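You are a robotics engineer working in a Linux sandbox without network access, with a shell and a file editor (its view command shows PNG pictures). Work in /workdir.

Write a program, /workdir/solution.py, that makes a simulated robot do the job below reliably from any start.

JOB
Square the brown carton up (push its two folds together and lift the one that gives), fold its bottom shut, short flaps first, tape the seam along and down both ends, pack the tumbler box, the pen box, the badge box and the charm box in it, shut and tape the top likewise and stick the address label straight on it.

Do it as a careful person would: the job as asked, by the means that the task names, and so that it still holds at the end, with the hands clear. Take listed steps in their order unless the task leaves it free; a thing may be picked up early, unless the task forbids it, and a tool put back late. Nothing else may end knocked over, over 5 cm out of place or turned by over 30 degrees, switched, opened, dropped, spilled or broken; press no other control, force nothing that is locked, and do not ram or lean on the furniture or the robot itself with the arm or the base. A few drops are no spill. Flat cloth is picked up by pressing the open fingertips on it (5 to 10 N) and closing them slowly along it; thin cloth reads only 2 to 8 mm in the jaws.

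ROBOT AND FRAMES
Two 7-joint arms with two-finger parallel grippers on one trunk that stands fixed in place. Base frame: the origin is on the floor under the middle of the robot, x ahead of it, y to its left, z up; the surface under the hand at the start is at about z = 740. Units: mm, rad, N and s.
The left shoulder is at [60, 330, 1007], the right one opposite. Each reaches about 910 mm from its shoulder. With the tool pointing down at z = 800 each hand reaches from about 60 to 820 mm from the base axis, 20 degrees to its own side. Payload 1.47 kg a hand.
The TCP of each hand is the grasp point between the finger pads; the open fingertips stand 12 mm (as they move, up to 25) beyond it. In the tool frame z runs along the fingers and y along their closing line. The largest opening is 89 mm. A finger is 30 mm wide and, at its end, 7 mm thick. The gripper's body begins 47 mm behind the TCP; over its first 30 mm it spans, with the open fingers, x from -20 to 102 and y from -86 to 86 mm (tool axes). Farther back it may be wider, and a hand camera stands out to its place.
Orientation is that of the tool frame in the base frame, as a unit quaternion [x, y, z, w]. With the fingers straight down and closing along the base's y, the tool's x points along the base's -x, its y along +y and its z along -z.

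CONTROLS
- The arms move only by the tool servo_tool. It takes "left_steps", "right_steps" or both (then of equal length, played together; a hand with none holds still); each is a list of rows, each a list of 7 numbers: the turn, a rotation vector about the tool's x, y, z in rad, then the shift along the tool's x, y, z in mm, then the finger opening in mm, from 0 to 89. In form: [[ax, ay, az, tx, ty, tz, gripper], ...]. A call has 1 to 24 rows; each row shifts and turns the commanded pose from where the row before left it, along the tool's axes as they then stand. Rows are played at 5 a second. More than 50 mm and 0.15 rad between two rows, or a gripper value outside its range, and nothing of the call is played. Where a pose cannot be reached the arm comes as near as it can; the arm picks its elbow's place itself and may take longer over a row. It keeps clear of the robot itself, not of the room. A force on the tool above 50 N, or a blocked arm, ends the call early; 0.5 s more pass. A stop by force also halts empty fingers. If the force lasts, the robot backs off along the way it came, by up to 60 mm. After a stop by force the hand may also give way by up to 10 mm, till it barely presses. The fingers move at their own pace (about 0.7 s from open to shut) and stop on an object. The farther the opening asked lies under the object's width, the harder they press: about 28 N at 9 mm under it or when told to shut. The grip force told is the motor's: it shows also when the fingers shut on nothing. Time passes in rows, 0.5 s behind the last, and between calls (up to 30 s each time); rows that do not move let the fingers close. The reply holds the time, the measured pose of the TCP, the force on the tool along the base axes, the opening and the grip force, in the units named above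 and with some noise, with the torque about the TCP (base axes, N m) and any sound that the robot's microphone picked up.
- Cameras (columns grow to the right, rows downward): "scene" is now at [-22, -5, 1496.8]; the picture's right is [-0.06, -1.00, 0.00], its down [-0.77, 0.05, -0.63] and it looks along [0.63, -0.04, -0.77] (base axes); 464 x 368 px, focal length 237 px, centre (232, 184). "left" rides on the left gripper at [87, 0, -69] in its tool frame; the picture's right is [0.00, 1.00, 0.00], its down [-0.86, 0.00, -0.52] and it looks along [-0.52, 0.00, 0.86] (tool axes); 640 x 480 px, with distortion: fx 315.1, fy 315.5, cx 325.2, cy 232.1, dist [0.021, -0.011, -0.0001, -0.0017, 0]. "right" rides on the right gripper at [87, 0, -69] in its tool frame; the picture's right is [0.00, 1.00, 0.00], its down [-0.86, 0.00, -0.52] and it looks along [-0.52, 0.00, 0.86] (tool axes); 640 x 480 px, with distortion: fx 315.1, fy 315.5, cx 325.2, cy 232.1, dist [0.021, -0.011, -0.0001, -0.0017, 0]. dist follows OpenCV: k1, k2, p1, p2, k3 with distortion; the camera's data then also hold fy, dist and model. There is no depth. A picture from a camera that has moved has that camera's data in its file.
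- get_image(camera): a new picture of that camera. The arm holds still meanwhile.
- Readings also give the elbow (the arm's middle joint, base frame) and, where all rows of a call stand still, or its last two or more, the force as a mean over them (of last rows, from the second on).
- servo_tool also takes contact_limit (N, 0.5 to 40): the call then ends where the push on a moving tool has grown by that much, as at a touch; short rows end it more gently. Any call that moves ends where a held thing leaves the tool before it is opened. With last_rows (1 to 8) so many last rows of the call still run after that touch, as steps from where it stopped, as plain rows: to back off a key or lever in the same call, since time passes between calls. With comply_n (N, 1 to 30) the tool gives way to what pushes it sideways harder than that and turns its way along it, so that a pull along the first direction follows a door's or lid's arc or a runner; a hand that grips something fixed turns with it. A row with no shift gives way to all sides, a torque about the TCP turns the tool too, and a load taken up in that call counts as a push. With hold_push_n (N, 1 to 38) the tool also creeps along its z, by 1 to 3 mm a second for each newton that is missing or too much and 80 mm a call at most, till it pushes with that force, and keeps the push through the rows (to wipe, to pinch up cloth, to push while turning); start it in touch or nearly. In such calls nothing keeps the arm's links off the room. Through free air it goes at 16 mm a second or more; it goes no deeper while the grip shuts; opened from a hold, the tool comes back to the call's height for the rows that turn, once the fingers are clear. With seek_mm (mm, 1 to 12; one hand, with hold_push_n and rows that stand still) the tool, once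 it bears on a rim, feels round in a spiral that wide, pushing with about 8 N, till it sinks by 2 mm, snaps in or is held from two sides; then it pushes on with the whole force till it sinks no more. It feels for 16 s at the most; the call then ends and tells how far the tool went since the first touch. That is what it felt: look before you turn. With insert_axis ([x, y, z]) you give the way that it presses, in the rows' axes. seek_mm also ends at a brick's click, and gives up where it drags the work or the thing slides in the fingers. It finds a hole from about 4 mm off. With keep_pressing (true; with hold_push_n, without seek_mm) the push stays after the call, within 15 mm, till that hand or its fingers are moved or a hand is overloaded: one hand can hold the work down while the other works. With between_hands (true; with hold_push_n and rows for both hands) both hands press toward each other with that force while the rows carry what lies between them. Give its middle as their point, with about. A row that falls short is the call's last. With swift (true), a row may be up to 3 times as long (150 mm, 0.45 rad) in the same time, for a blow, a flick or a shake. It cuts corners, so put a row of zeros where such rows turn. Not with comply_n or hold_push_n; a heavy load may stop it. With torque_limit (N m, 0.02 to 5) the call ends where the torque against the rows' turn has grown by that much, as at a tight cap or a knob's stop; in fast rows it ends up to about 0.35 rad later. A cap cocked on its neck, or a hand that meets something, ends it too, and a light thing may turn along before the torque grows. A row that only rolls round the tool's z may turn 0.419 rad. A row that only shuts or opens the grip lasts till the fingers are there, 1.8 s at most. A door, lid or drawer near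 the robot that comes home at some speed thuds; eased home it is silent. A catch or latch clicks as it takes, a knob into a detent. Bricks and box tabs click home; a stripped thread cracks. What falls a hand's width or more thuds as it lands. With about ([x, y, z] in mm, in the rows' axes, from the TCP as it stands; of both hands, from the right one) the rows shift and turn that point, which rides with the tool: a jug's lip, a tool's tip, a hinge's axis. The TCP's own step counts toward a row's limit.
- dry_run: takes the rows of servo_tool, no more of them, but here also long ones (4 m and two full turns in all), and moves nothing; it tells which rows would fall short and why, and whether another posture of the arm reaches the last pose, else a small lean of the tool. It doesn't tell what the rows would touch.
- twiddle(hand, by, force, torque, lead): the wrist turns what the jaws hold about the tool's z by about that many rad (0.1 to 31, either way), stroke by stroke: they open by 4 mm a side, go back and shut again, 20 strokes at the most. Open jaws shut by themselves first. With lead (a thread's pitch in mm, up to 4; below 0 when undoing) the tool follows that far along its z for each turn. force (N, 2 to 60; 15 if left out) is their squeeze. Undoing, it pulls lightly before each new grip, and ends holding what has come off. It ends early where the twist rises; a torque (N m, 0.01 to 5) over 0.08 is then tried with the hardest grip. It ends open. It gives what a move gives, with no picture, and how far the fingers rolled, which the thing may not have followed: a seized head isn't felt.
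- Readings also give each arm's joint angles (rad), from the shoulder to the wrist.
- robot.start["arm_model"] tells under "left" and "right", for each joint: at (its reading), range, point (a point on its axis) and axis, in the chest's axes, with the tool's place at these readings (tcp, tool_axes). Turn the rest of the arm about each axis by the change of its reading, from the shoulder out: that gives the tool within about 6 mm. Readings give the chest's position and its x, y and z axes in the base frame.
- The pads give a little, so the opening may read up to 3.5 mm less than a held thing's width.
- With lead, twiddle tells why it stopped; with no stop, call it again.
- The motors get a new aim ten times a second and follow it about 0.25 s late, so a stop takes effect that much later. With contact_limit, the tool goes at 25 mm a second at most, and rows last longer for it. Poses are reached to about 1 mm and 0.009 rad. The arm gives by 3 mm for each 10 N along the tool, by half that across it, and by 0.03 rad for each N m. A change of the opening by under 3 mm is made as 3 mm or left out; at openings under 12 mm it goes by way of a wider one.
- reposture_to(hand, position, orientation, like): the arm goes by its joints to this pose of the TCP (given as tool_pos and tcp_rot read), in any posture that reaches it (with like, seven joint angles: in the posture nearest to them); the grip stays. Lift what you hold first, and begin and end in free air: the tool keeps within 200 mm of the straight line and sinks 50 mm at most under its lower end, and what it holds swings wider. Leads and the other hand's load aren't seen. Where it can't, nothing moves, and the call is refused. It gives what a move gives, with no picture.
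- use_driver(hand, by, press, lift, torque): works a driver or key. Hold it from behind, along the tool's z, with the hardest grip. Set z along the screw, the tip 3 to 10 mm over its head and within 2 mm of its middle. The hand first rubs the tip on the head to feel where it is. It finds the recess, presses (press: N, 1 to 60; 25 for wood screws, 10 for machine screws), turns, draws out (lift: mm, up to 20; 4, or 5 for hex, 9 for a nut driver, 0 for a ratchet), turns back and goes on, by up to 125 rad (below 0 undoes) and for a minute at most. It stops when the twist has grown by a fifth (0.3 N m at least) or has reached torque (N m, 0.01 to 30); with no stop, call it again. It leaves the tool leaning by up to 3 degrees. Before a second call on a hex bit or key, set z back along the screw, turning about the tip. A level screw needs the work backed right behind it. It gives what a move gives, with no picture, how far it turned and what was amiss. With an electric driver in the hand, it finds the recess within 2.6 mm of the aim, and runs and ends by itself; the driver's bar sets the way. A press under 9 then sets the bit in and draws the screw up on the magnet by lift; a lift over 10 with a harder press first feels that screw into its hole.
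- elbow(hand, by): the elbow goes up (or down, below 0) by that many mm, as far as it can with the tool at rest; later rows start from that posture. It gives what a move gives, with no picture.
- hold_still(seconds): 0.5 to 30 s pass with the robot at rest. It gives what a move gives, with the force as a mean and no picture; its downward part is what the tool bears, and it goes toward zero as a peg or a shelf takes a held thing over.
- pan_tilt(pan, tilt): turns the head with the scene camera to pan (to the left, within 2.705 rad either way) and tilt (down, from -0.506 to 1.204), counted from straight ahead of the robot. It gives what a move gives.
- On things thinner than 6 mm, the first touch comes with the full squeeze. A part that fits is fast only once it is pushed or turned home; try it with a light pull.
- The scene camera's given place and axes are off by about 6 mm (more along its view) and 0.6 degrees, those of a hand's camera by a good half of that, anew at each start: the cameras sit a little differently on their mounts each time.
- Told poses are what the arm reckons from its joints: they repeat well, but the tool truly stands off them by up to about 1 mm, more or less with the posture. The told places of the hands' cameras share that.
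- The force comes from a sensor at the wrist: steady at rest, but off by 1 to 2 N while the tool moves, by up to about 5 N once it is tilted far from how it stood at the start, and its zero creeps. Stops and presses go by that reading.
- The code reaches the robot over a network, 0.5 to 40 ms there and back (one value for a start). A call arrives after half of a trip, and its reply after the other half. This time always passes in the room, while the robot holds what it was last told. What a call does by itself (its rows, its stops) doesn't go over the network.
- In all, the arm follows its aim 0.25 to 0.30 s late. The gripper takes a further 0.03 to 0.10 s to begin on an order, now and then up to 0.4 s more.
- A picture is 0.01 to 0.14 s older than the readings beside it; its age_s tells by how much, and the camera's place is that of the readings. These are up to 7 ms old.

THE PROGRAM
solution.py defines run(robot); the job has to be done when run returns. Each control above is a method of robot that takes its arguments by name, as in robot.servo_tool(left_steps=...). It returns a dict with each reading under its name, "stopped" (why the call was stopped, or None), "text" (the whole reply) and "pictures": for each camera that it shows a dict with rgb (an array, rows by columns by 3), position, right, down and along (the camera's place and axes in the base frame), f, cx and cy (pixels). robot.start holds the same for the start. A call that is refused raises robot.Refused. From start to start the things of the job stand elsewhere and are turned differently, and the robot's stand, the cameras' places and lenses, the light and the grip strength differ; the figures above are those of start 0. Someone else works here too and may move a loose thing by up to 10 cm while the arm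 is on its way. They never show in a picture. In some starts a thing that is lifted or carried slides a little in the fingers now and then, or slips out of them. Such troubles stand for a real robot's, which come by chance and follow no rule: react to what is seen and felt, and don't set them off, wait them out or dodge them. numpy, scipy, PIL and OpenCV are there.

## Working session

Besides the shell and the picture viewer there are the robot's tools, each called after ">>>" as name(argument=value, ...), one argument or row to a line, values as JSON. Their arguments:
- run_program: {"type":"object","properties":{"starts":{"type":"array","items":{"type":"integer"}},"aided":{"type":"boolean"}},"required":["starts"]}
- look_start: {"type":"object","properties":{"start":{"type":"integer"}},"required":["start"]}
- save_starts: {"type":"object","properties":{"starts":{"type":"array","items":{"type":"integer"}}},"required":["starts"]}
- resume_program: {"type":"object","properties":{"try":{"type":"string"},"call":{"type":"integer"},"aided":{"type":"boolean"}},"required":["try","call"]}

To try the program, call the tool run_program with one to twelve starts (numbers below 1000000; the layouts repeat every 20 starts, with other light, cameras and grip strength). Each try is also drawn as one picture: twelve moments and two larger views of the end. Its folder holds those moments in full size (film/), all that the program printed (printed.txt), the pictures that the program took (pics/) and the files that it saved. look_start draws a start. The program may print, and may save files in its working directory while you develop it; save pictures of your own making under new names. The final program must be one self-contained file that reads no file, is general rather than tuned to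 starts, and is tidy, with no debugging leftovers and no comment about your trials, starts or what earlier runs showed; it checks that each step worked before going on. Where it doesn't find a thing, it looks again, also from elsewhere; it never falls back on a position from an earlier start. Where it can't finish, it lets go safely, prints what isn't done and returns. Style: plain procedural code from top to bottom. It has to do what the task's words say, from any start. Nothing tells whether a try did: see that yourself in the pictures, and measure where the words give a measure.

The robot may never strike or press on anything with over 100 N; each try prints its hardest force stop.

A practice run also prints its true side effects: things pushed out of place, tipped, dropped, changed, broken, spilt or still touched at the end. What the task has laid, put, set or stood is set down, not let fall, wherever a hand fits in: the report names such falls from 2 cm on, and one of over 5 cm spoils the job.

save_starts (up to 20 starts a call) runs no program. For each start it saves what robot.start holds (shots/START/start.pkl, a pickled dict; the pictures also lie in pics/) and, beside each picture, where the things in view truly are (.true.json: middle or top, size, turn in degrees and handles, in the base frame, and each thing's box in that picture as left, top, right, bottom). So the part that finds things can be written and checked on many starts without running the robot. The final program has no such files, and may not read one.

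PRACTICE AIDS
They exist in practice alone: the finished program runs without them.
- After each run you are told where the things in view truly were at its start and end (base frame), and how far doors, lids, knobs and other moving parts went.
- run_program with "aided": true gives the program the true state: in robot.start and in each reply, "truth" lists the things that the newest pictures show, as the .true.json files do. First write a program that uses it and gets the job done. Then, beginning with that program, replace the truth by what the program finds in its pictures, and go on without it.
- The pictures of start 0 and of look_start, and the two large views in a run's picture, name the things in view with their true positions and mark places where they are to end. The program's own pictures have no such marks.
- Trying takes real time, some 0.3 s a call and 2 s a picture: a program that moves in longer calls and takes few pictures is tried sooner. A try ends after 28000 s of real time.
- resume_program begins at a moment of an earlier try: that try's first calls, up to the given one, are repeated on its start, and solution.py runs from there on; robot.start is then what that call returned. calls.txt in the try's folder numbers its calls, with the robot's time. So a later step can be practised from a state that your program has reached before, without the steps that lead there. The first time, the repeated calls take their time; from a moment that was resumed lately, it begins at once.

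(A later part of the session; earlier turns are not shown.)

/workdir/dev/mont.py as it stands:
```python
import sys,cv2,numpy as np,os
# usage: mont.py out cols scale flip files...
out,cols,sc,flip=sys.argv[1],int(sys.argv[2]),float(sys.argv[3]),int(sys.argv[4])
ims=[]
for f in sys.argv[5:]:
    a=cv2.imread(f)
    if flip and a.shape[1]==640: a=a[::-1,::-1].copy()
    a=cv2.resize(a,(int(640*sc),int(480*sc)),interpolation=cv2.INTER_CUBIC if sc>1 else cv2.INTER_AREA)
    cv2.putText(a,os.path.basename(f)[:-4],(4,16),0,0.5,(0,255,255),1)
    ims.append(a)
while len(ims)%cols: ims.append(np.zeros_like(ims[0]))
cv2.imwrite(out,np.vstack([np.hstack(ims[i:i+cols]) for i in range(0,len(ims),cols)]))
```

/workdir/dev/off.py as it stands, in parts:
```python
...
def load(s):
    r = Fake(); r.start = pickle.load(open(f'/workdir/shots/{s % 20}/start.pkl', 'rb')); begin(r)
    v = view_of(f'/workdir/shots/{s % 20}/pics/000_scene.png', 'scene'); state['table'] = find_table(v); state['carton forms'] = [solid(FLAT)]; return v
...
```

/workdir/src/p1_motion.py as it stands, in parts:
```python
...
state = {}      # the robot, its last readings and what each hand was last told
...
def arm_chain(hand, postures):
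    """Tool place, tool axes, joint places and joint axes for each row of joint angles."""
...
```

```bash
cd /workdir/runs; sed -n '/== square_up/,$p' 046_start109/log.txt | grep -v "travel\|seize\|carry\|lower" | cut -c1-260 | head -70
```

```text
35 == square_up
35 == move_aside pen box
39 SPOT v09 pen box [475.1  -1.3] 69.8 form 0 clear true [476.0, -6.0, 752.0] -110.0
56 set_jaws<release l [475  30 769] F[0.  0.2 0.1] w41.1  
66 SPOT v10 pen box [469.5  29.8] 0.0 form 0 clear true [472.0, 29.0, 752.0] -180.0
72 SPOT v11 carton [ 509.1 -325.5] 104.6 form 0 clear 
72 == raise_fold
82 raise_fold<square_up l [ 452 -108  768] F[0.2 0.1 0.2] w0.0 r [ 566 -542  768] F[0.2 0.  0.1] w0.0  
88 raise_fold<square_up l [ 460 -126  768] F[-2.6 10.   3.4] w0.0 r [ 562 -534  822] F[ 2.3 -7.8  0.5] w0.0  
92 raise_fold<square_up l [ 493 -266  765] F[ 0.1  1.  -0.5] w0.0 r [ 561 -521  936] F[ 1.3 -0.5  1.4] w0.0  
92    -> raise_fold True
93 square_up<run r [ 561 -521  934] F[ 1.1 -0.5  3.2] w0.0  
94 back_off<square_up l [ 491 -255  790] F[ 0.2 -0.1 -0.1] w0.0  
96 back_off<square_up l [ 466 -159  965] F[ 0.6  0.  -0.2] w0.0  
99 square_up<run r [ 533 -418  895] F[1.7 1.4 2.3] w0.0  
118 square_up<run r [ 563 -530  934] F[-2.1 -0.5 10.5] w0.0  
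120 back_off<square_up r [ 574 -576  986] F[0.6 0.7 0.2] w0.0  
126 SPOT v12 carton [ 538.4 -440.5] 105.3 form 2 clear true [ 528.5 -418.   828. ] 104.0 kbf=0 ktf=0 kw=97 lbf=-0 ltf=-0 lw=83 rbf=0 rtf=0 rw=83
128 == stand_carton
128 == turn_carton
133 change_posture<change_posture l [ 486 -272  881] F[ 0.   0.  -0.5] w45.1  
133 POSTURE left [-0.7 -0.9  0.1  2.7  0.3  1.1 -1.8] [ 0.4  1.   0.8  1.8  0.2 -0.8 -1.5] 
150 change_posture<change_posture r [ 463 -494 1229] F[ 0.  -1.4  0.3] w44.9  STOP the right arm fell short
150    joints [[-0.48, 0.67, -0.82, 0.61, 1.35, 2.68, 3.06]] [array([ 578.1, -611.5,  881.1])] 25]
150 POSTURE right [-0.2 -0.5  0.   2.2  0.   1.  -0. ] [-0.5  0.7 -0.8  0.6  1.3  2.7  3.1] the right arm fell short
169 change_posture<change_posture r [ 463 -494 1230] F[ 0.2 -1.   0.8] w44.9  STOP the right arm fell short
169    joints [[-0.5, 0.68, -0.8, 0.59, 1.38, 2.68, 3.08]] [array([ 578.1, -611.5,  881.1])] 25]
169 POSTURE right [-0.5  0.7 -0.8  0.6  1.3  2.7  3.1] [-0.5  0.7 -0.8  0.6  1.4  2.7  3.1] the right arm fell short
188 change_posture<change_posture r [ 464 -494 1230] F[ 0.1 -1.   0.5] w44.9  STOP the right arm fell short
188    joints [[-0.49, 0.68, -0.8, 0.6, 1.36, 2.68, 3.06]] [array([ 578.1, -611.5,  881.1])] 25]
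188 POSTURE right [-0.5  0.7 -0.8  0.6  1.4  2.7  3.1] [-0.5  0.7 -0.8  0.6  1.4  2.7  3.1] the right arm fell short
207 change_posture<change_posture r [ 464 -494 1230] F[ 0.  -1.1  0.3] w44.9  STOP the right arm fell short
207    joints [[-0.49, 0.68, -0.81, 0.58, 1.38, 2.68, 3.07]] [array([ 578.1, -611.5,  881.1])] 25]
207 POSTURE right [-0.5  0.7 -0.8  0.6  1.4  2.7  3.1] [-0.5  0.7 -0.8  0.6  1.4  2.7  3.1] the right arm fell short
207 RAISED turn_carton RuntimeError('a move was stopped: the right arm fell short') 
209 back_off<persist l [ 486 -272  981] F[ 0.2  0.2 -0.4] w45.1  
210 back_off<persist r [ 464 -494 1230] F[ 0.  -1.2  0.3] w44.9  STOP the right arm fell short
210    joints [[-0.49, 0.68, -0.81, 0.58, 1.38, 2.68, 3.07]] [array([ 463.5, -494.3, 1329.5])] 25]
211 back_off<persist r [ 464 -494 1230] F[ 0.1 -1.2  0.3] w44.9  STOP the right arm fell short
211    joints [[-0.49, 0.68, -0.81, 0.58, 1.38, 2.68, 3.07]] [array([ 463.5, -494.3, 1329.5])] 25]
212 change_posture<change_posture l [ 486 -273 1016] F[0.5 0.3 0.2] w45.1  
216 change_posture<change_posture l [ 331  459 1021] F[0.2 0.1 0.2] w45.1  
216 POSTURE left [ 0.4  0.8  0.8  1.9  0.3 -0.6 -1.5] [ 0.4 -1.3 -0.7  2.7 -0.7  1.3 -0.9] 
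221 change_posture<change_posture r [ 489 -429 1129] F[-0.1  0.8 -0.3] w88.9  
221 POSTURE right [-0.5  0.7 -0.8  0.6  1.4  2.7  3.1] [ 0.3 -0.5 -0.4  2.2 -0.3  1.   0.2] 
221 SPOT v13 carton [ 526.6 -393.1] 105.2 form 3 clear true [ 528.5 -418.   828. ] 104.0 kbf=0 ktf=0 kw=97 lbf=-0 ltf=-0 lw=83 rbf=0 rtf=0 rw=83
221 == turn_carton
235 turn_carton<persist l [ 476 -236  866] F[ 0.4  0.2 -0.4] w45.1 r [ 562 -554  866] F[ 0.7 -1.3  1.5] w45.1  
237 turn_carton<persist l [ 483 -260  866] F[ 0.2  0.1 -0.3] w45.1 r [ 555 -531  866] F[ 0.3 -1.1  1.1] w45.1  
239 release_carton<turn_carton l [ 479 -246  866] F[ 0.3  0.  -0.2] w45.1 r [ 559 -543  866] F[ 0.1 -0.9  1.1] w45.1  
240 release_carton<turn_carton l [ 473 -224  866] F[ 0.4 -0.1 -0.4] w45.1 r [ 565 -566  866] F[ 0.2 -1.2  0.9] w45.1  
240 RAISED turn_carton RuntimeError('the hands found no hold on the carton') 
242 back_off<persist l [ 473 -225  966] F[ 0.3  0.  -0.2] w45.1  
244 back_off<persist r [ 565 -565  966] F[ 0.2 -0.9  0.6] w45.1  
252 SPOT v14 carton [ 600.  -368.1] 86.2 form 4 UNCLEAR 
255 SPOT v15 carton [ 606.  -365.2] 85.5 form 4 clear 
255 == turn_carton
265 change_posture<change_posture l [ 613 -189  881] F[ 0.4  0.4 -0.1] w45.1  
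265 POSTURE left [ 0.5 -1.4 -0.7  2.7 -0.8  1.4 -0.8] [ 0.5  1.3 -0.1  0.9 -1.4 -0.9  0.4] 
265 CANNOT left ease 0.19 [0.5, 1.27, -0.15, 0.85, -1.42, -0.91, 0.39] 9 left hand would fall short: row 1, 2 (row 1: the arm is stretched; short by 10.0 mm and 0.0 rad; another posture of the arm reaches the last pose)
266 change_posture<change_posture l [ 612 -190 1017] F[ 0.4  0.2 -0.1] w45.1  
273 change_posture<change_posture l [ 614 -189  881] F[0.1 0.3 0. ] w45.1  
273 POSTURE left [ 0.5  1.3 -0.1  0.9 -1.4 -0.9  0.4] [ 2.9 -1.8 -1.6  1.5 -1.4  0.3 -1.2] 
278 turn_carton<persist l [ 612 -200  868] F[0.4 0.3 0.1] w45.1 r [ 585 -530  866] F[ 0.  -0.4  0.7] w44.9  
280 turn_carton<persist l [ 612 -223  870] F[ 0.4  0.6 -0.3] w45.1 r [ 586 -505  865] F[ 0.  -0.4  0.8] w44.9  
282 release_carton<turn_carton l [ 608 -212  868] F[ 0.5  0.2 -0.3] w45.1 r [ 585 -519  866] F[-0.1 -0.3  0.5] w44.9  
282 release_carton<turn_carton l [ 612 -189  867] F[0.2 0.1 0. ] w45.1 r [ 584 -540  866] F[-0.1 -0.3  0.6] w44.9  
282 RAISED turn_carton RuntimeError('the hands found no hold on the carton') 
282 RAISED stand_carton RuntimeError('the hands found no hold on the carton') 
282 == let_go
```

```bash
cd /workdir/runs; for d in 044_* 045_* 046_*; do grep -B1 -A9 "raise_fold True" $d/log.txt | grep "SPOT\|square_up<run r.*F" | tail -2 | cut -c1-150 | sed 's/kbf.*lw/lw/; s/rbf.*//; s/square_up<run//' | tr '\n' ' '; grep -B1 "== raise_fold" $d/log.txt | grep SPOT | tail -1 | cut -d' ' -f5-10| tr '\n' ' ' | cut -c1-28; done; grep -h "== carry tumbler" 0[34]*/log.txt | cut -d' ' -f6-9 | sort | uniq -c
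```

```text
98  r [ 468 -310  894] F[-1.6  1.7  0.7] w0.0   118  r [ 450 -421  934] F[-6.   1.6 16.7] w0.0   [ 483.9 -215.2] 80.4 form 0 
59  r [ 392 -342  894] F[-0.4  1.1  2.2] w0.0   78  r [ 394 -456  934] F[-4.4  0.3 15.7] w0.0   [ 391.7 -246.2] 90.2 form 0 
107  r [ 567 -228  894] F[-0.7  0.9  1.6] w0.0   126  r [ 548 -339  935] F[-5.5  1.  15.7] w0.0   [ 584.3 -133.1] 79.9 form 0 
67  r [ 541 -345  895] F[0.2 0.9 4.6] w0.0   86  r [ 541 -460  934] F[-5.2  0.  18.2] w0.0   [ 540.3 -249.3] 90.1 form 0 
125  r [ 416 -397  897] F[ 0.7 -0.1  1. ] w0.0   144  r [ 454 -506  939] F[-3.8 -1.9 13.6] w0.0   [ 386.9 -305.5] 108.6 form 0
68  r [ 444 -294  895] F[0.4 1.  2.6] w0.0   87  r [ 445 -407  935] F[-4.1  0.1 15.4] w0.0   [ 443.9 -198.3] 90.0 form 0 
95  r [ 529 -410  893] F[0.1 1.1 2.2] w0.0   114  r [ 529 -526  935] F[-4.8  0.3 16.4] w0.0   [ 529.8 -314.2] 89.3 form 0 
130  r [ 658 -256  895] F[-0.9  0.9  3. ] w0.0   149  r [ 678 -372  934] F[-3.4 -0.9 10.9] w0.0   [ 641.7 -164.1] 99.9 form 0 
72  r [ 569 -340  893] F[-1.4  0.4  1.7] w0.0   90  r [ 584 -454  934] F[-5.3 -0.8 15.2] w0.0   [ 558.6 -244.7] 96.8 form 0 
121  r [ 449 -454  934] F[-5.4  1.3 21.2] w0.0   128 SPOT v09 carton [ 440.6 -358.3] 90.6 form 2 clear  [ 442.3 -245.7] 90.5 form 0 
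146  r [ 603 -420  937] F[-3.4 -2.2 17.3] w0.0   153 SPOT v11 carton [ 569.3 -333.5] 109.4 form 2 clear true [ 559.5 -310.5  828. ] 110.0 lw=83  [ 528.6 -221. ] -69.9 form 
76  r [ 430 -435  934] F[-5.1 -0.8 15.6] w0.0   83 SPOT v10 carton [ 408.  -328.2] 99.4 form 0 clear  [ 391.1 -228.8] 100.2 form 0
124  r [ 552 -552  935] F[-4.2 -0.8 13.7] w0.0   132 SPOT v09 carton [ 525.9 -443.7] 101.4 form 0 UNCLEAR true [ 522.  -437.   828.5] 102.0 lw=86  [ 504.2 -345.3] 102.6 form 0
105  r [ 503 -534  935] F[-5.3  1.5 17.2] w0.0   112 SPOT v09 carton [ 519.8 -431.7] 79.9 form 0 clear true [ 522.  -420.   828.5] 80.0 lw=85  [ 539.  -327.6] 79.8 form 
126  r [ 326 -340  934] F[-6.7  0.9 21.9] w0.0   133 SPOT v16 carton [ 345.2 -237.2] 77.8 form 0 clear true [ 349.5 -228.   828.5] 78.0 lw=86  [ 370.6 -137.3] 77.6 form 0 
117  r [ 544 -334  934] F[-4.   0.4 13.8] w0.0   125 SPOT v10 carton [ 566.2 -213. ] 79.1 form 1 clear true [ 566.5 -222.5  828.5] 79.0 lw=85  [ 582.2 -129.4] 79.1 form 0 
79  r [ 544 -459  934] F[-4.5  0.3 14.6] w0.0   88 SPOT v07 carton [ 541.  -353.9] 90.4 form 0 clear true [ 540.5 -343.   828. ] 90.0 lw=84  [ 542. -249.] 90.5 form 0 
110  r [ 488 -360  934] F[-4.3  1.2 14.1] w0.0   116 SPOT v09 carton [ 486.4 -256.8] 89.9 form 0 clear true [ 489.5 -245.5  828. ] 90.0 lw=84  [ 487.5 -150.5] 90.0 form 0 
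118  r [ 563 -530  934] F[-2.1 -0.5 10.5] w0.0   126 SPOT v12 carton [ 538.4 -440.5] 105.3 form 2 clear true [ 528.5 -418.   828. ] 104.0 lw=83  [ 509.1 -325.5] 104.6 form 0
80  r [ 391 -458  934] F[-5.  -0.2 14.8] w0.0   88 SPOT v07 carton [ 386.9 -353.1] 89.3 form 0 clear true [ 389.5 -342.5  828. ] 90.0 lw=84  [ 388.4 -248.1] 90.2 form 0 
123  r [ 388 -557  934] F[-5.5  0.4 16.4] w0.0   131 SPOT v10 carton [ 404. -433.] 84.0 form 1 clear true [ 403.  -442.   828.5] 84.0 lw=85  [ 412.3 -347.1] 84.3 form 0 
      1 left (0, -15, 0)
      1 left (0, 0, -30)
      1 left (0, 0, -55)
     12 left (0, 0, 0)
      1 left (0, 15, -55)
      3 left (0, 15, 0)
     13 right (0, 0, 0)
      4 right (180, 0, 0)
```

```bash
cd /workdir/runs; python3 ../dev/mont.py ../tmp/m.png 3 0.7 0 046_start109/v12.png 046_start109/v13.png 046_start109/v15.png 046_start102/v24.png 046_start102/v25.png 046_start106/v41.png; sed -n '440,540p' 046_start106/log.txt | grep -v "roll\|round_corner" | cut -c1-200
```

```text
844 SPOT v37 carton [ 519.8 -229.5] -60.1 form 0 clear true [ 520.5 -230.5  792. ] 119.0 kbf=90 ktf=49 kw=90 ftf=50 lbf=90 ltf=88 lw=90 rtf=87 rw=90
846 == tape_seam 845.5
846 == bridge_flaps 845.5
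848 travel<park r [ 329 -580 1021] F[0.  0.  0.9] w88.7  
854 change_posture<change_posture l [ 481 -161  952] F[-0.2 -1.  -0.7] w76.2  
854 POSTURE left [-2.1  1.8  2.5  2.6 -1.1  1.9 -0.5] [-1.4 -0.6  2.1  1.8  1.   0.7 -0.9] 
855 ELBOW left [  69.   144.1 1240. ] [ 117.   195.  1265.8] [-1.78, -0.36, 2.59, 1.87, 0.58, 0.5, -0.61]
860 bridge_flaps<persist l [ 479 -156  865] F[-3.1  1.1 10. ] w77.9  
860 == bear_down left 23
861 bear_down<bridge_flaps l [ 478 -156  871] F[-1.7 -0.6  6.2] w77.2  
862 bear_down<bridge_flaps l [ 479 -156  866] F[-2.3  0.5  9.4] w77.5  
862 bear_down<bridge_flaps l [ 479 -157  864] F[-4.1  2.3 16.9] w79.2  
864 bear_down<bridge_flaps l [ 480 -157  864] F[-4.5  3.4 21.9] w79.9  
864    -> bear_down -3.7
864 == take_gun
867 travel<look r [ 564 -490 1033] F[ 0.6 -0.2  1.4] w88.7  
867 SPOT v38 gun [ 613.8 -505.2] -11.1 form 0 clear 
871 SWING right [ 1.4 -1.  -1.2  2.  -1.2  1.3  0.8] [-0.7 -0.4  0.   2.5  0.9  0.6  1.8] True
872 travel<take_gun r [ 552 -511  912] F[-0.1 -0.8  1.5] w56.1  
872 SPOT v39 gun [ 604.9 -503.4] -11.3 form 0 UNCLEAR true [611.0, -502.0, 769.0] -12.0
875 take_gun<tape_seam r [ 552 -511  827] F[-0.1 -0.4  1.1] w56.1  
878 take_gun<tape_seam r [ 565 -513  773] F[-1.  -0.5  1.5] w56.1  
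879 set_jaws<take_gun r [ 566 -513  773] F[0.  0.1 2.6] w22.1  
881 take_gun<tape_seam r [ 566 -513  822] F[-0.1 -0.4 -2.7] w22.1 g28  
881 == poise_gun 845.5
884 poise_gun<tape_seam r [ 453 -566 1021] F[ 0.  -0.2 -2.9] w22.1 g28  
888 SWING right [-0.7 -0.4  0.   2.5  0.9  0.6  1.8] [ 1.6 -1.2 -1.4  1.5 -0.2  1.3 -0.2] True
889 poise_gun<tape_seam r [ 603 -379 1107] F[-1.3 -1.2 -4.2] w22.1 g28  
890 ELBOW right [ 101.  -598.9 1127.1] [ 114.2 -614.  1077.1] [1.58, -1.38, -1.29, 1.84, -0.4, 1.03, 0.08]
891 == run_tape 845.5
895 run_tape<tape_seam r [ 684 -519  884] F[-0.7 -1.  -3.8] w22.1 g28  
911 run_tape<tape_seam r [ 618 -404 1030] F[-0.9  0.2 -4.4] w22.1 g28  
921 == hold_beside_seam 845.5
923 RESUMED stopped in row 3 (left hand): the held thing left the tool; the comman [-0.7 -1.5 -0.6]
924 back_off<hold_beside_seam l [ 478 -156  885] F[-0.8 -1.4 -0.5] w76.2  
924 back_off<hold_beside_seam l [ 478 -156  885] F[-0.8 -1.4 -0.5] w76.2  
926 hold_beside_seam<run_tape l [ 544 -112  898] F[-1.5 -1.2  0.1] w0.0  
926 == bear_down left 22
928 bear_down<hold_beside_seam l [ 544 -112  872] F[-1.5 -1.1  0.1] w0.0  
928 bear_down<hold_beside_seam l [ 544 -112  871] F[-4.3  1.2  7.2] w0.0  
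929 bear_down<hold_beside_seam l [ 544 -111  870] F[-7.3  4.1 16.8] w0.0  
930 bear_down<hold_beside_seam l [ 544 -111  870] F[-9.1  5.5 21.2] w0.0  
930    -> bear_down -1.7
951 run_tape<tape_seam r [362  46 910] F[-0.4 -1.5 -2.3] w22.1 g28  
959 == lift_gun 845.5
960 back_off<lift_gun r [356  55 868] F[ 0.  -1.4 -2.4] w22.1 g28  
963 back_off<lift_gun r [ 353   60 1006] F[-0.5 -1.3 -2.3] w22.1 g28 : snap STOP stopped in row 5 (left hand): the arm was blocked (arm near the other arm); the commanded pose is now the meas
965 lift_gun<tape_seam r [ 352   58 1065] F[-2.9 -5.1 -8.6] w22.1 g28  STOP the right arm fell short
965    joints [[2.83, 0.61, -1.61, 2.22, -0.99, 1.05, 0.64]] [array([ 353.3,   59.5, 1126. ])] 6]
stops so far: 1
969 lift_gun<tape_seam r [ 606 -374 1112] F[-0.2 -0.5 -2.9] w22.1 g28  
969 == lay_gun_down
969 SWING right [ 2.2  0.  -2.5  1.8 -2.5 -0.5  1.6] [ 2.2  0.  -2.5  1.8 -2.5 -0.5  1.6] False
981 change_posture<change_posture r [ 565 -514 1000] F[ 0.  -0.5 -2.9] w22.1 g28  
981 POSTURE right [ 2.2  0.  -2.5  1.8 -2.5 -0.5  1.6] [ 1.6 -0.8 -1.4  2.   1.8 -0.9  0.9] 
982 lay_gun_down<tape_seam r [ 566 -514  902] F[ 0.2 -0.6  1.3] w0.0 g22 : thud STOP stopped in row 4 (right hand): the held thing left the tool; the commanded pose is now the measured one
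984 set_jaws<release r [ 566 -514  902] F[ 0.1 -0.5  1.2] w56.1 g0  
984 back_off<lay_gun_down r [ 552 -511  916] F[ 0.  -0.4  1. ] w56.1 g0  
986 back_off<lay_gun_down r [ 552 -511  950] F[-0.4 -0.3  0.9] w56.1 g0  
988 back_off<tape_seam l [ 547 -114  971] F[-1.  -1.  -0.6] w0.0  
988 == keep_gun_at_home
```

View /workdir/tmp/m.png

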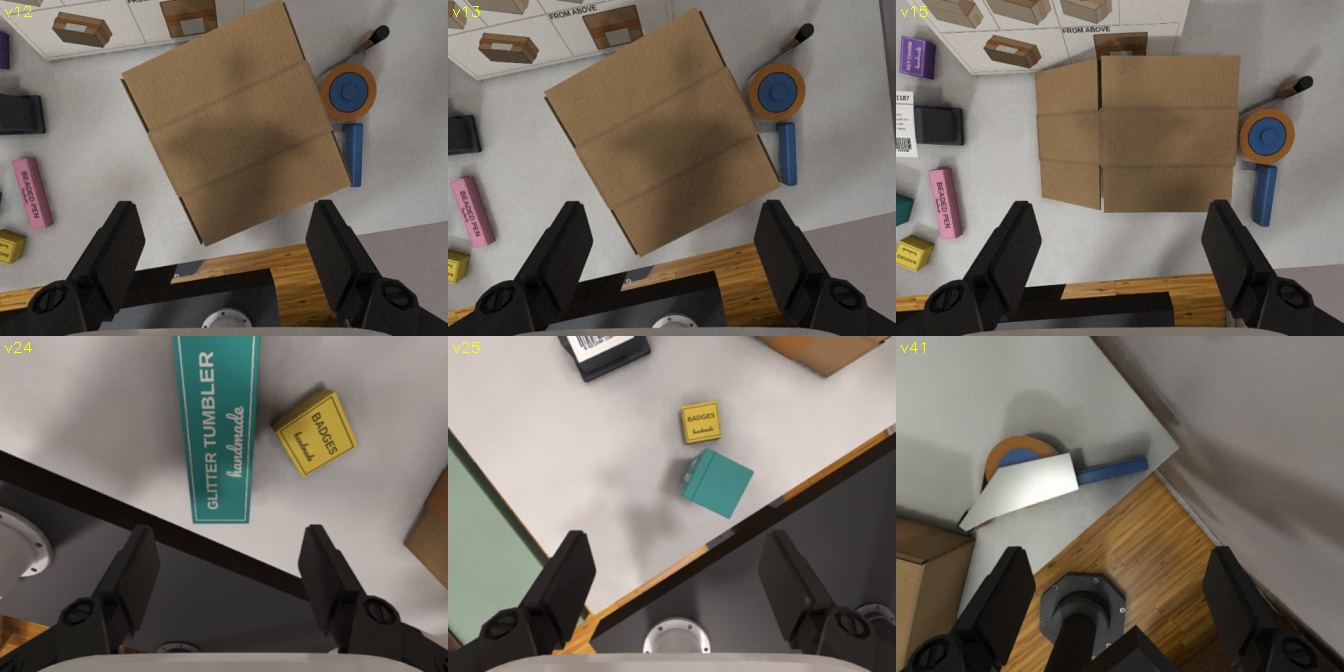

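```bash
cd /workdir/runs; grep -H "ELBOW left" 04[3-6]*/log.txt | sed 's/log.txt//; s/ELBOW left \[[^]]*\]//' | cut -c1-130; cat ../dev/world.py; cd ../dev; cat > h11.py <<'E'
exec(open('off.py').read())
load(3)
q=np.array([[1.6,0.8,-1.1,2.4,0.2,-1.0,-0.9]])
p,a,j,d=arm_chain('left',q); print(p,a[0][:,2]); print(j[0]); print(state['model']['left']['point'], state['model']['left']['axis'])
E
python3 h11.py; grep -h "travel<take_label\|POSTURE left" -A0 ../runs/046_start10[014578]/log.txt | grep -B1 "take_label" | cut -c1-150
```

```text
043_start2/:255  [ 108.2  282.  1297. ] [0.47, 0.06, 0.42, 1.98, 0.1, 0.6, -0.24]
044_start10/:290  [ 129.   250.  1284.8] [0.87, 0.19, -0.02, 1.81, 0.2, 0.64, -0.35]
044_start10/:836  [ 150.   239.  1276.1] [0.72, 0.27, 0.17, 1.96, 0.14, 0.4, -0.31]
044_start11/:249  [ 121.1  264.2 1291. ] [0.7, 0.13, 0.21, 1.89, 0.1, 0.61, -0.23]
046_start100/:299  [ 136.9  250.9 1283. ] [0.74, 0.2, 0.13, 1.79, 0.15, 0.64, -0.32]
046_start100/:452  [  93.   202.1 1273. ] [-1.52, -0.33, 2.29, 1.74, 0.53, 0.72, -0.51]
046_start100/:976  [ 132.   221.9 1275. ] [1.06, 0.28, -0.21, 1.94, 0.41, 0.45, -0.56]
046_start101/:321  [ 118.   266.9 1291.9] [0.78, 0.12, 0.07, 1.9, 0.16, 0.61, -0.29]
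046_start101/:816  [ 156.1  265.1 1281. ] [0.38, 0.24, 0.5, 2.04, -0.04, 0.38, -0.17]
046_start102/:244  [ 107.8  281.9 1297. ] [0.47, 0.05, 0.42, 1.99, 0.11, 0.59, -0.24]
046_start103/:314  [ 131.1  251.1 1285. ] [0.8, 0.19, 0.07, 1.81, 0.13, 0.63, -0.25]
046_start103/:896  [ 150.1  236.  1275.1] [0.75, 0.28, 0.13, 1.94, 0.17, 0.42, -0.33]
046_start104/:279  [ 133.8  257.  1285.9] [0.69, 0.18, 0.18, 1.82, 0.15, 0.64, -0.34]
046_start104/:780  [ 151.1  242.  1275.9] [0.67, 0.26, 0.22, 1.96, 0.12, 0.4, -0.3]
046_start105/:305  [ 101.   281.9 1297.9] [1.02, 0.04, -0.19, 2.0, 0.21, 0.6, -0.37]
046_start105/:868  [ 127.9  279.1 1291.8] [0.28, 0.13, 0.62, 2.17, 0.08, 0.36, -0.27]
046_start106/:291  [ 143.9  248.  1279.9] [0.72, 0.23, 0.11, 1.75, 0.18, 0.67, -0.38]
046_start106/:855  [ 117.   195.  1265.8] [-1.78, -0.36, 2.59, 1.87, 0.58, 0.5, -0.61]
046_start107/:256  [ 128.1  250.2 1285. ] [0.87, 0.18, -0.01, 1.81, 0.17, 0.64, -0.31]
046_start107/:762  [ 157.2  244.9 1275.2] [0.59, 0.27, 0.31, 1.96, 0.03, 0.4, -0.2]
046_start108/:283  [ 136.8  259.  1286. ] [0.66, 0.18, 0.18, 1.82, 0.14, 0.64, -0.33]
046_start108/:816  [ 174.1  268.  1274.9] [0.27, 0.29, 0.6, 1.98, -0.08, 0.4, -0.19]
046_start111/:248  [ 112.1  259.  1290.9] [0.98, 0.12, -0.07, 1.9, 0.14, 0.61, -0.24]
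046_start111/:784  [ 129.   239.9 1282. ] [0.91, 0.21, 0.02, 2.03, 0.18, 0.39, -0.3]
046_start112/:301  [ 104.8  231.9 1283.9] [1.41, 0.21, -0.59, 1.82, 0.35, 0.65, -0.39]
046_start112/:805  [ 154.   242.9 1276. ] [0.65, 0.27, 0.25, 1.96, 0.07, 0.41, -0.23]
exec(open('off.py').read())
def world(s):
    v = load(s); T = truth(s); near, left = state['table']
    for h in HANDS: state['readings'][h + '_tool_pos'] = [330, 520 * SIDE[h] - 60, 1020]
    state['fixtures'] = [block((near + 660 + step / 2, left - 620), 0, (400 - step, 460, 45 + 1.4 * step)) for step in range(0, 170, 32)]
    for n in BOXES: things[n] = dict(block(T[n]['centre'], T[n]['yaw'], BOXES[n]), form=0)
    c = T.get('brown carton'); things['carton'] = block(np.array(c['centre']) + 85 * heading(c['yaw']), c['yaw'] + 180, FLAT) if c else spot(v, 'carton')
    if not c: things['carton']['turn'] = 90 + wrap(things['carton']['turn'] - 90, 180)
    c = T.get('address label') or T['label block']; things['label block'] = block(c['centre'], c['yaw'] + 90, (117, 104, 92))
    things['gun'] = block((678, -653), -4, (310, 126, 60)) if s == 3 else spot(v, 'gun')
    if s == 9: things['gun'] = block((570, -680), 0, (310, 126, 60))
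[[579.5  18.  997.4]] [ 0.9 -0.3 -0.1]
[[  60.1  330.  1006.9]
 [  60.1  330.  1006.9]
 [  53.9  119.9 1211. ]
 [ 100.3  101.9 1193.9]
 [ 358.7  146.8  960.6]
 [ 358.7  146.8  960.6]
 [ 439.6   69.7 1012.4]]
[[ 60.  330.    0. ]
 [ 60.  330.    0. ]
 [ 88.4 317.8 291.4]
 [129.5 285.5 286. ]
 [402.9  70.1 239.9]
 [402.9  70.1 239.9]
 [462.3  22.7 142.9]] [[ 0.   0.  -1. ]
 [ 0.4  0.9  0. ]
 [-0.1  0.  -1. ]
 [ 0.6  0.8 -0. ]
 [-0.7  0.6  0.3]
 [ 0.6  0.8  0. ]
 [ 0.  -0.   1. ]]
--
921 travel<take_label l [634  76 829] F[-0.2 -0.3  0.6] w23.6  
```

```bash
cd /workdir/runs; tail -14 046_start103/calls.txt | cut -c1-260; ls 046_start103/film; for s in 100 101 104 105 107 108 111 112; do sed -n '/== take_label/,/TRUTH/p' 046_start$s/log.txt | grep "POSTURE\|CANNOT\|STOP\|SPOT" | cut -c1-130 | sed "s/^/$s /"; done
```

```text
487 1048.0 s get_image
488 1051.1 s servo_tool
489 1051.2 s get_image
490 1052.3 s hold_still
491 1053.7 s servo_tool
492 1057.4 s reposture_to
493 1058.5 s servo_tool
494 1058.5 s get_image
495 1064.1 s servo_tool
496 1067.0 s servo_tool
497 1070.5 s reposture_to
498 1071.5 s servo_tool
499 1074.8 s servo_tool
500 1077.4 s servo_tool
00_0s.png
01_44s.png
02_83s.png
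03_106s.png
04_169s.png
05_246s.png
06_348s.png
07_484s.png
08_667s.png
09_782s.png
10_926s.png
11_1077s.png
100 1130 SPOT v47 label block [652.   77.7] 0.8 form 0 clear true [650.0, 75.0, 785.0] -90.0
100 1141 POSTURE left [ 0.9 -0.  -0.3  2.2  2.3 -0.2 -2.2] [ 1.1  0.6 -0.3  2.4 -2.2  1.3  1.5] 
101 972 SPOT v41 label block [732.3  96.3] 177.8 form 0 clear true [731.0, 95.0, 785.0] -93.0
101 982 POSTURE left [-1.1  1.1  1.7  2.2 -1.9  0.9  1.1] [ 0.8  0.6 -0.2  2.3 -2.5  1.3  1.5] 
104 930 SPOT v39 label block [753.7  24.5] 180.9 form 0 clear true [750.0, 25.0, 785.0] -90.0
104 939 POSTURE left [ 0.4  0.2  0.   2.2  0.2 -0.1 -0.2] [ 0.8  0.7 -0.   2.  -2.4  1.3  1.3] 
105 1023 SPOT v49 label block [570.3 188.5] 12.6 form 0 clear true [571.0, 189.0, 785.0] -78.0
105 1031 POSTURE left [-0.1 -0.6  0.5  2.7  0.6  0.3 -0.5] [ 0.6  0.5  0.3  2.6 -2.   1.7  1.5] 
107 915 SPOT v37 label block [750.7  76. ] 0.0 form 0 clear true [750.0, 75.0, 785.0] -90.0
108 966 SPOT v43 label block [699.1 177.1] 179.4 form 0 clear true [700.0, 175.0, 785.0] -90.0
108 975 POSTURE left [-1.4  1.1  1.8  2.4 -1.9  0.8  1.2] [ 0.8  0.5 -0.3  2.5 -2.6  1.4  1.6] 
111 942 POSTURE left [-1.2  1.5  1.3  2.5 -0.7  0.3 -1.1] [ 0.2 -0.3  0.   2.7 -0.7 -0.2  0.6] 
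111 942 SPOT v39 label block [598.9  73. ] 0.8 form 0 clear true [600.0, 75.0, 785.0] -90.0
111 950 POSTURE left [ 0.2 -0.3  0.   2.7 -0.7 -0.2  0.6] [ 0.6  0.5  0.3  2.5 -2.2  1.6  1.4] 
112 964 SPOT v40 label block [669.6  35.8] 155.4 form 0 clear true [667.0, 34.0, 785.0] -115.0
112 974 POSTURE left [-1.  -0.   1.3  2.4 -0.7 -0.2  0.7] [-1.6 -1.8  2.1  2.3  0.6 -1.3 -0.2] 
```

```bash
cd /workdir/runs; grep -H -A22 "== carry tumbler box left (0, [0-9]*, -55)" 0[34]*/log.txt | grep "carry tum\|lower\|SPOT\|seize True" | cut -c1-170; echo; grep -H "== carry pen box.*[05])" 0[34]*/log.txt | grep -v ", 0)" | cut -c1-100; echo; for s in 100 101 104 105 107 108 111 112 103 106; do echo $s $(grep -c "== carry" 046_start$s/log.txt) $(grep "seize False\|inside False\|is_taped False\|RAISED\|CANNOT\|fell short\|blocked\|RESUMED\|thud" 046_start$s/log.txt | grep -v "^[0-9]* POSTURE" | awk '{print $1":"$2":"$3":"$4}' | tr '\n' ' ' | cut -c1-600); done
```

```text
046_start101/log.txt:516 == carry tumbler box left (0, 15, -55) 810 18
046_start101/log.txt-524 SPOT v23 tumbler box [746.3 215.9] 11.5 form 0 UNCLEAR true [748.0, 216.0, 768.0] 11.0
046_start101/log.txt-532    -> seize True
046_start101/log.txt-535 == lower left
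046_start101/log.txt-538 lower<carry l [623 -26 802] F[ 0.1  0.1 -2.3] w53.2  
046_start101/log.txt-540 lower<carry l [623 -26 791] F[ 0.2  0.1 -1.9] w53.2  STOP stopped in row 10 (left hand): the force on the tool changed by as much as was asked; t
046_start101/log.txt-540    -> lower 2.0
046_start101/log.txt-549 SPOT v24 tumbler box [581.3  -2. ] -29.7 form 0 clear true [580.0, -2.0, 768.0] -30.0
046_start101/log.txt-549 == carry tumbler box right (180, 0, 0) 960 39.0
046_start106/log.txt:494 == carry tumbler box left (0, 0, -55) 810 18
046_start106/log.txt-503 SPOT v22 tumbler box [745.7 352.6] 172.9 form 0 UNCLEAR true [744.0, 351.0, 768.0] 173.0
046_start106/log.txt-512    -> seize True
046_start106/log.txt-515 == lower left
046_start106/log.txt-518 lower<carry l [484 -18 797] F[ 0.3 -0.1 -2.6] w54.7  
046_start106/log.txt-520 lower<carry l [485 -18 794] F[ 0.3 -0.1 -2.8] w54.7  STOP stopped in row 6 (left hand): the force on the tool changed by as much as was asked; th
046_start106/log.txt-520    -> lower 8.3
046_start106/log.txt-526 SPOT v23 tumbler box [513.4  29.6] 60.3 form 0 clear true [513.0, 29.0, 768.0] -120.0
046_start106/log.txt-526 == carry tumbler box right (0, 0, 0) 960 39.0

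032_start0/log.txt:540 == carry pen box right (180, 0, -35) 960
032_start3/log.txt:30 == carry pen box left (0, 0, -30) 810
032_start7/log.txt:553 == carry pen box right (0, 0, -35) 960
038_start1/log.txt:52 == carry pen box left (0, 0, -30) 810 18
044_start10/log.txt:33 == carry pen box left (0, 0, 55) 810 18
044_start10/log.txt:584 == carry pen box left (0, 0, -55) 810 18
044_start11/log.txt:529 == carry pen box left (0, 0, -55) 810 18
046_start101/log.txt:30 == carry pen box left (0, 0, -55) 810 18
046_start103/log.txt:618 == carry pen box left (0, 0, -55) 810 18

100 7 368:RESUMED:stopped:in 440:->:is_taped:False 521:RESUMED:stopped:in 753:->:seize:False 756:->:inside:False 1043:RESUMED:stopped:in
101 6 386:RESUMED:stopped:in 886:RESUMED:stopped:in
104 6 348:RESUMED:stopped:in 847:RESUMED:stopped:in 960:CANNOT:left:ease
105 6 372:RESUMED:stopped:in 409:back_off<lift_gun:r:[ 410:lift_gun<tape_seam:r:[ 469:RESUMED:stopped:in 805:travel<fold_long_flaps:l:[ 806:change_posture<change_posture:l:[ 936:RESUMED:stopped:in
107 5 324:RESUMED:stopped:in 832:RESUMED:stopped:in
108 7 349:RESUMED:stopped:in 527:RESUMED:stopped:in 531:->:seize:False 533:->:inside:False 885:RESUMED:stopped:in
111 6 313:RESUMED:stopped:in 854:RESUMED:stopped:in
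112 6 27:change_posture<change_posture:l:[555 371:RESUMED:stopped:in 877:RESUMED:stopped:in
103 7 214:CANNOT:left:ease 383:RESUMED:stopped:in 492:RESUMED:stopped:in 970:RESUMED:stopped:in 1064:travel<take_label:l:[592 1064:RAISED:take_label:RuntimeError('a 1064:RAISED:stick_label:RuntimeError('a
106 8 26:travel<look:l:[612 360:RESUMED:stopped:in 676:RESUMED:stopped:in 680:->:seize:False 923:RESUMED:stopped:in 963:back_off<lift_gun:r:[ 965:lift_gun<tape_seam:r:[ 982:lay_gun_down<tape_seam:r:[ 1028:RAISED:keep_gun_at_home:RuntimeError('the 1028:RAISED:tape_seam:RuntimeError('the
```

```bash
cd /workdir/runs; awk '$1>=325 && $1<=452' 046_start100/log.txt | grep -v "bear_down\|^[0-9]* == roll" | cut -c1-150 | awk 'NR%1==0' | grep -v "lay_gun\|lower\|take_gun<" | head -90
```

```text
326 == poise_gun 928.5
329 poise_gun<tape_seam r [ 454 -566 1021] F[ 1.1  1.  -4. ] w22.0 g28  
333 SWING right [-0.6 -0.4 -0.   2.5  0.9  0.6  1.9] [ 1.5 -0.8 -1.7  1.4  0.4  1.4 -0.4] True
334 poise_gun<tape_seam r [ 583 -383 1188] F[ 1.3  0.9 -5.3] w22.0 g28  
336 ELBOW right [  75. -499. 1251.] [ 123.  -613.1 1074.8] [1.63, -1.42, -1.08, 1.75, -0.51, 1.17, 0.28]
337 == run_tape 928.5
341 run_tape<tape_seam r [ 661 -527  966] F[ 1.2  0.6 -5.3] w22.0 g28  
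342 roll<run_tape r [ 647 -506  966] F[ 5.  -5.8 -4.5] w22.0 g28  
343 roll<run_tape r [ 646 -506  967] F[ 5.9 -6.9 -4.3] w22.0 g28  
344 roll<run_tape r [ 646 -505  980] F[ 5.  -7.2 -6.1] w22.0 g28  
346 roll<run_tape r [ 645 -504  994] F[ 5.1 -7.7 -6.2] w22.4 g28  
347 roll<run_tape r [ 645 -504 1006] F[ 5.9 -7.9 -6.4] w22.4 g28  
347    -> roll -4.0
349 round_corner<run_tape r [ 638 -491 1039] F[ 4.3 -7.2 -5.5] w22.4 g28  
350 round_corner<run_tape r [ 638 -488 1046] F[ 3.6 -2.4 -1.5] w22.0 g28  
351 round_corner<run_tape r [ 638 -485 1049] F[ 1.6 -0.3 -4.3] w22.0 g28  
356 run_tape<tape_seam r [ 597 -410 1114] F[ 0.9  0.6 -4.9] w22.0 g28  
357 roll<run_tape r [ 597 -412 1109] F[ 1.9 -0.1  6.6] w22.0 g27  
359 roll<run_tape r [ 581 -381 1115] F[1.8 1.1 4.6] w22.0 g28  
361 roll<run_tape r [ 564 -350 1121] F[1.4 0.4 5.1] w22.0 g28  
363 roll<run_tape r [ 549 -321 1125] F[ 1.6 -0.4  4.7] w22.0 g28  
365 roll<run_tape r [ 531 -289 1128] F[ 1.5 -0.3  4.8] w22.0 g28  
366 roll<run_tape r [ 514 -258 1131] F[ 0.7 -0.3  4.9] w22.0 g28  
366    -> roll -3.9
366 == hold_beside_seam 928.5
368 RESUMED stopped in row 3 (left hand): the held thing left the tool; the comman [-0.5 -0.2  0.2]
369 back_off<hold_beside_seam l [ 466 -158  969] F[-0.4 -0.1  0.2] w75.9  
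369 back_off<hold_beside_seam l [ 466 -158  969] F[-0.4 -0.1  0.2] w75.9  
372 hold_beside_seam<run_tape l [ 532 -114  980] F[-0.1 -0.6  0.3] w0.0  
377 roll<run_tape r [ 494 -215 1133] F[ 1.9  0.7 10.3] w22.0 g28  
379 roll<run_tape r [ 471 -174 1132] F[ 1.6 -0.6  8. ] w22.0 g28  
381 roll<run_tape r [ 450 -133 1127] F[ 1.5 -0.5  6.2] w22.0 g28  
384 roll<run_tape r [ 428  -93 1119] F[ 1.1 -0.3  4. ] w22.0 g28  
386 roll<run_tape r [ 408  -54 1107] F[ 1.5 -0.2  4.8] w22.0 g28  
386    -> roll -9.0
390 round_corner<run_tape r [ 377    5 1063] F[ 1.1  0.8 -4.1] w22.0 g28  
396 run_tape<tape_seam r [353  48 990] F[ 1.5  1.5 -3.9] w22.0 g28  
397 roll<run_tape r [358  38 991] F[-0.6  5.2 -3.7] w22.0 g28  
398 roll<run_tape r [359  36 991] F[-2.2  7.3 -3.3] w22.0 g28  
398 roll<run_tape r [359  35 992] F[-2.6  7.8 -3.4] w22.0 g28  
399 roll<run_tape r [360  34 992] F[-2.9  8.3 -3.2] w22.0 g28  
400 roll<run_tape r [359  34 978] F[-3.   8.8 -3.2] w22.0 g28  
402 roll<run_tape r [360  34 964] F[-3.1  8.8 -3.2] w22.0 g28  
403 roll<run_tape r [360  33 950] F[-2.7  8.8 -3.6] w22.0 g28  
403    -> roll 5.9
403 == lift_gun 928.5
404 back_off<lift_gun r [349  56 948] F[ 1.5  1.2 -4.2] w22.0 g28  
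406 back_off<lift_gun r [ 346   63 1086] F[ 1.3  1.4 -4.2] w22.0 g28  
409 lift_gun<tape_seam r [ 583 -382 1188] F[ 0.9  1.2 -4. ] w22.0 g28  
414 SWING right [ 1.4 -1.1 -0.9  2.1 -1.4  1.   0. ] [-0.7 -0.4  0.   2.5  0.9  0.6  1.8] True
424 set_jaws<release r [ 436 -618  780] F[0.9 0.4 0.1] w55.7 g0  
429 back_off<tape_seam l [ 535 -117 1054] F[ 0.1 -0.4 -0.3] w0.0  
429 == keep_gun_at_home
433 travel<look r [ 438 -568 1032] F[-0.3  0.8  0.2] w88.9 g0  
433 SPOT v16 gun [ 481.4 -597. ] 11.6 form 0 clear true [479.0, -594.0, 769.0] 11.0
433 == is_taped 928.5
438 travel<park l [ 329  459 1018] F[-0.2 -0.1  0.1] w0.0  
440 travel<look r [ 462 -245 1140] F[0.  0.6 0.3] w88.9  
440 SPOT v17 carton [ 507.8 -241. ] 120.0 form 0 clear true [ 508.5 -242.   876. ] 119.0 kbf=53 ktf=1 kw=88 fbf=53 lbf=89 ltf=-0 lw=92 rbf=89 rw=92
440 == tape_share
440    -> tape_share 0.0
440    -> is_taped False
440 == bridge_flaps 928.5
444 travel<park r [ 334 -582 1021] F[0.1 0.5 0.2] w88.9  
446 change_posture<change_posture l [ 330  460 1086] F[-0.8  0.   0.1] w0.0  
451 change_posture<change_posture l [ 469 -173 1037] F[-0.3  0.   0.2] w75.9  
451 POSTURE left [-2.7  1.3  2.5  2.7 -0.7  1.3 -0.9] [-1.2 -0.8  1.7  1.7  1.1  1.  -0.8] 
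452 ELBOW left [  32.1  120.  1217. ] [  93.   202.1 1273. ] [-1.52, -0.33, 2.29, 1.74, 0.53, 0.72, -0.51]
```

```bash
cd /workdir/runs; grep -A2 "^40[5-9] .*lift_gun\|^41[0-4] .*lift_gun" 046_start105/log.txt | cut -c1-220 | head; grep -A1 "^80[4-9] " 046_start105/log.txt | cut -c1-220 | head -12
```

```text
407 == lift_gun 928.5
408 back_off<lift_gun r [325 101 950] F[ 0.1 -1.2 -4.1] w22.1 g28  
409 back_off<lift_gun r [ 323  103 1006] F[-0.4 -0.9 -4.3] w22.1 g28  STOP the right arm fell short
409    joints [[1.64, 0.29, -0.13, 2.04, -1.32, 1.58, 0.92]] [array([ 320.7,  107.9, 1090.1])] 8]
410 lift_gun<tape_seam r [ 323  103 1006] F[-0.1 -1.  -4.3] w22.1 g28  STOP the right arm fell short
410    joints [[1.64, 0.29, -0.13, 2.04, -1.32, 1.58, 0.92]] [array([ 323.4,  103.3, 1126.3])] 8]
414 lift_gun<tape_seam r [ 570 -334 1188] F[ 0.5 -1.1 -4.6] w22.1 g28 : snap 
414 == lay_gun_down
418 SWING right [ 1.4 -1.1 -0.9  2.2 -1.4  1.   0.1] [-0.7 -0.4  0.   2.5  0.9  0.6  1.8] True
805 travel<fold_long_flaps l [ 341 -102  979] F[ 0.6  0.5 -0.6] w0.0  STOP the left arm fell short
805    joints [[-0.13, 0.32, 1.4, 1.95, 2.4, -0.59, -1.51]] [array([ 325.2, -137.1,  966. ])] 8]
806 change_posture<change_posture l [ 341 -102  979] F[ 0.6  0.7 -0.5] w0.0  STOP the left arm fell short
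806    joints [[-0.14, 0.31, 1.4, 1.95, 2.4, -0.59, -1.52]] [array([ 341.4, -102.1, 1028. ])] 8]
811 change_posture<change_posture l [ 325 -137  966] F[ 0.5  0.5 -0.2] w0.0  
```

```bash
cd /workdir/runs; grep -h "snap" 046*/log.txt | cut -d' ' -f2-12 | cut -c1-60 | awk '{print $1}' | sort | uniq -c; grep -h "rip" 046_start100/log.txt | cut -c1-100 | head -4; grep -l "snap" 0[12]*/printed.txt | tr '\n' ' '; python3 ../dev/mont.py ../tmp/m.png 3 0.7 0 046_start100/v15.png 046_start100/v16.png 046_start100/v17.png $(grep -A12 "== is_taped 928" 046_start105/log.txt | grep -o "SPOT v[0-9]*" | cut -c6- | awk '{n=substr($1,2); for(i=0;i<3;i++) printf "046_start105/v%02d.png ", n+i}')
```

```text
     21 back_off<lift_gun
      1 lift_gun<tape_seam
     14 roll<run_tape
496 roll<run_tape r [ 658 -509  967] F[ 4.1 -3.8 -4.9] w22.0 g28 : rip 
500 roll<run_tape r [ 655 -507  994] F[ 5.8 -7.6 -6.2] w22.4 g28 : rip 
501 roll<run_tape r [ 655 -507 1005] F[ 6.  -7.5 -6.5] w22.4 g28 : rip 
504 round_corner<run_tape r [ 647 -492 1046] F[ 4.3 -4.7 -2.5] w22.0 g28 : rip 
021_start0/printed.txt 
```

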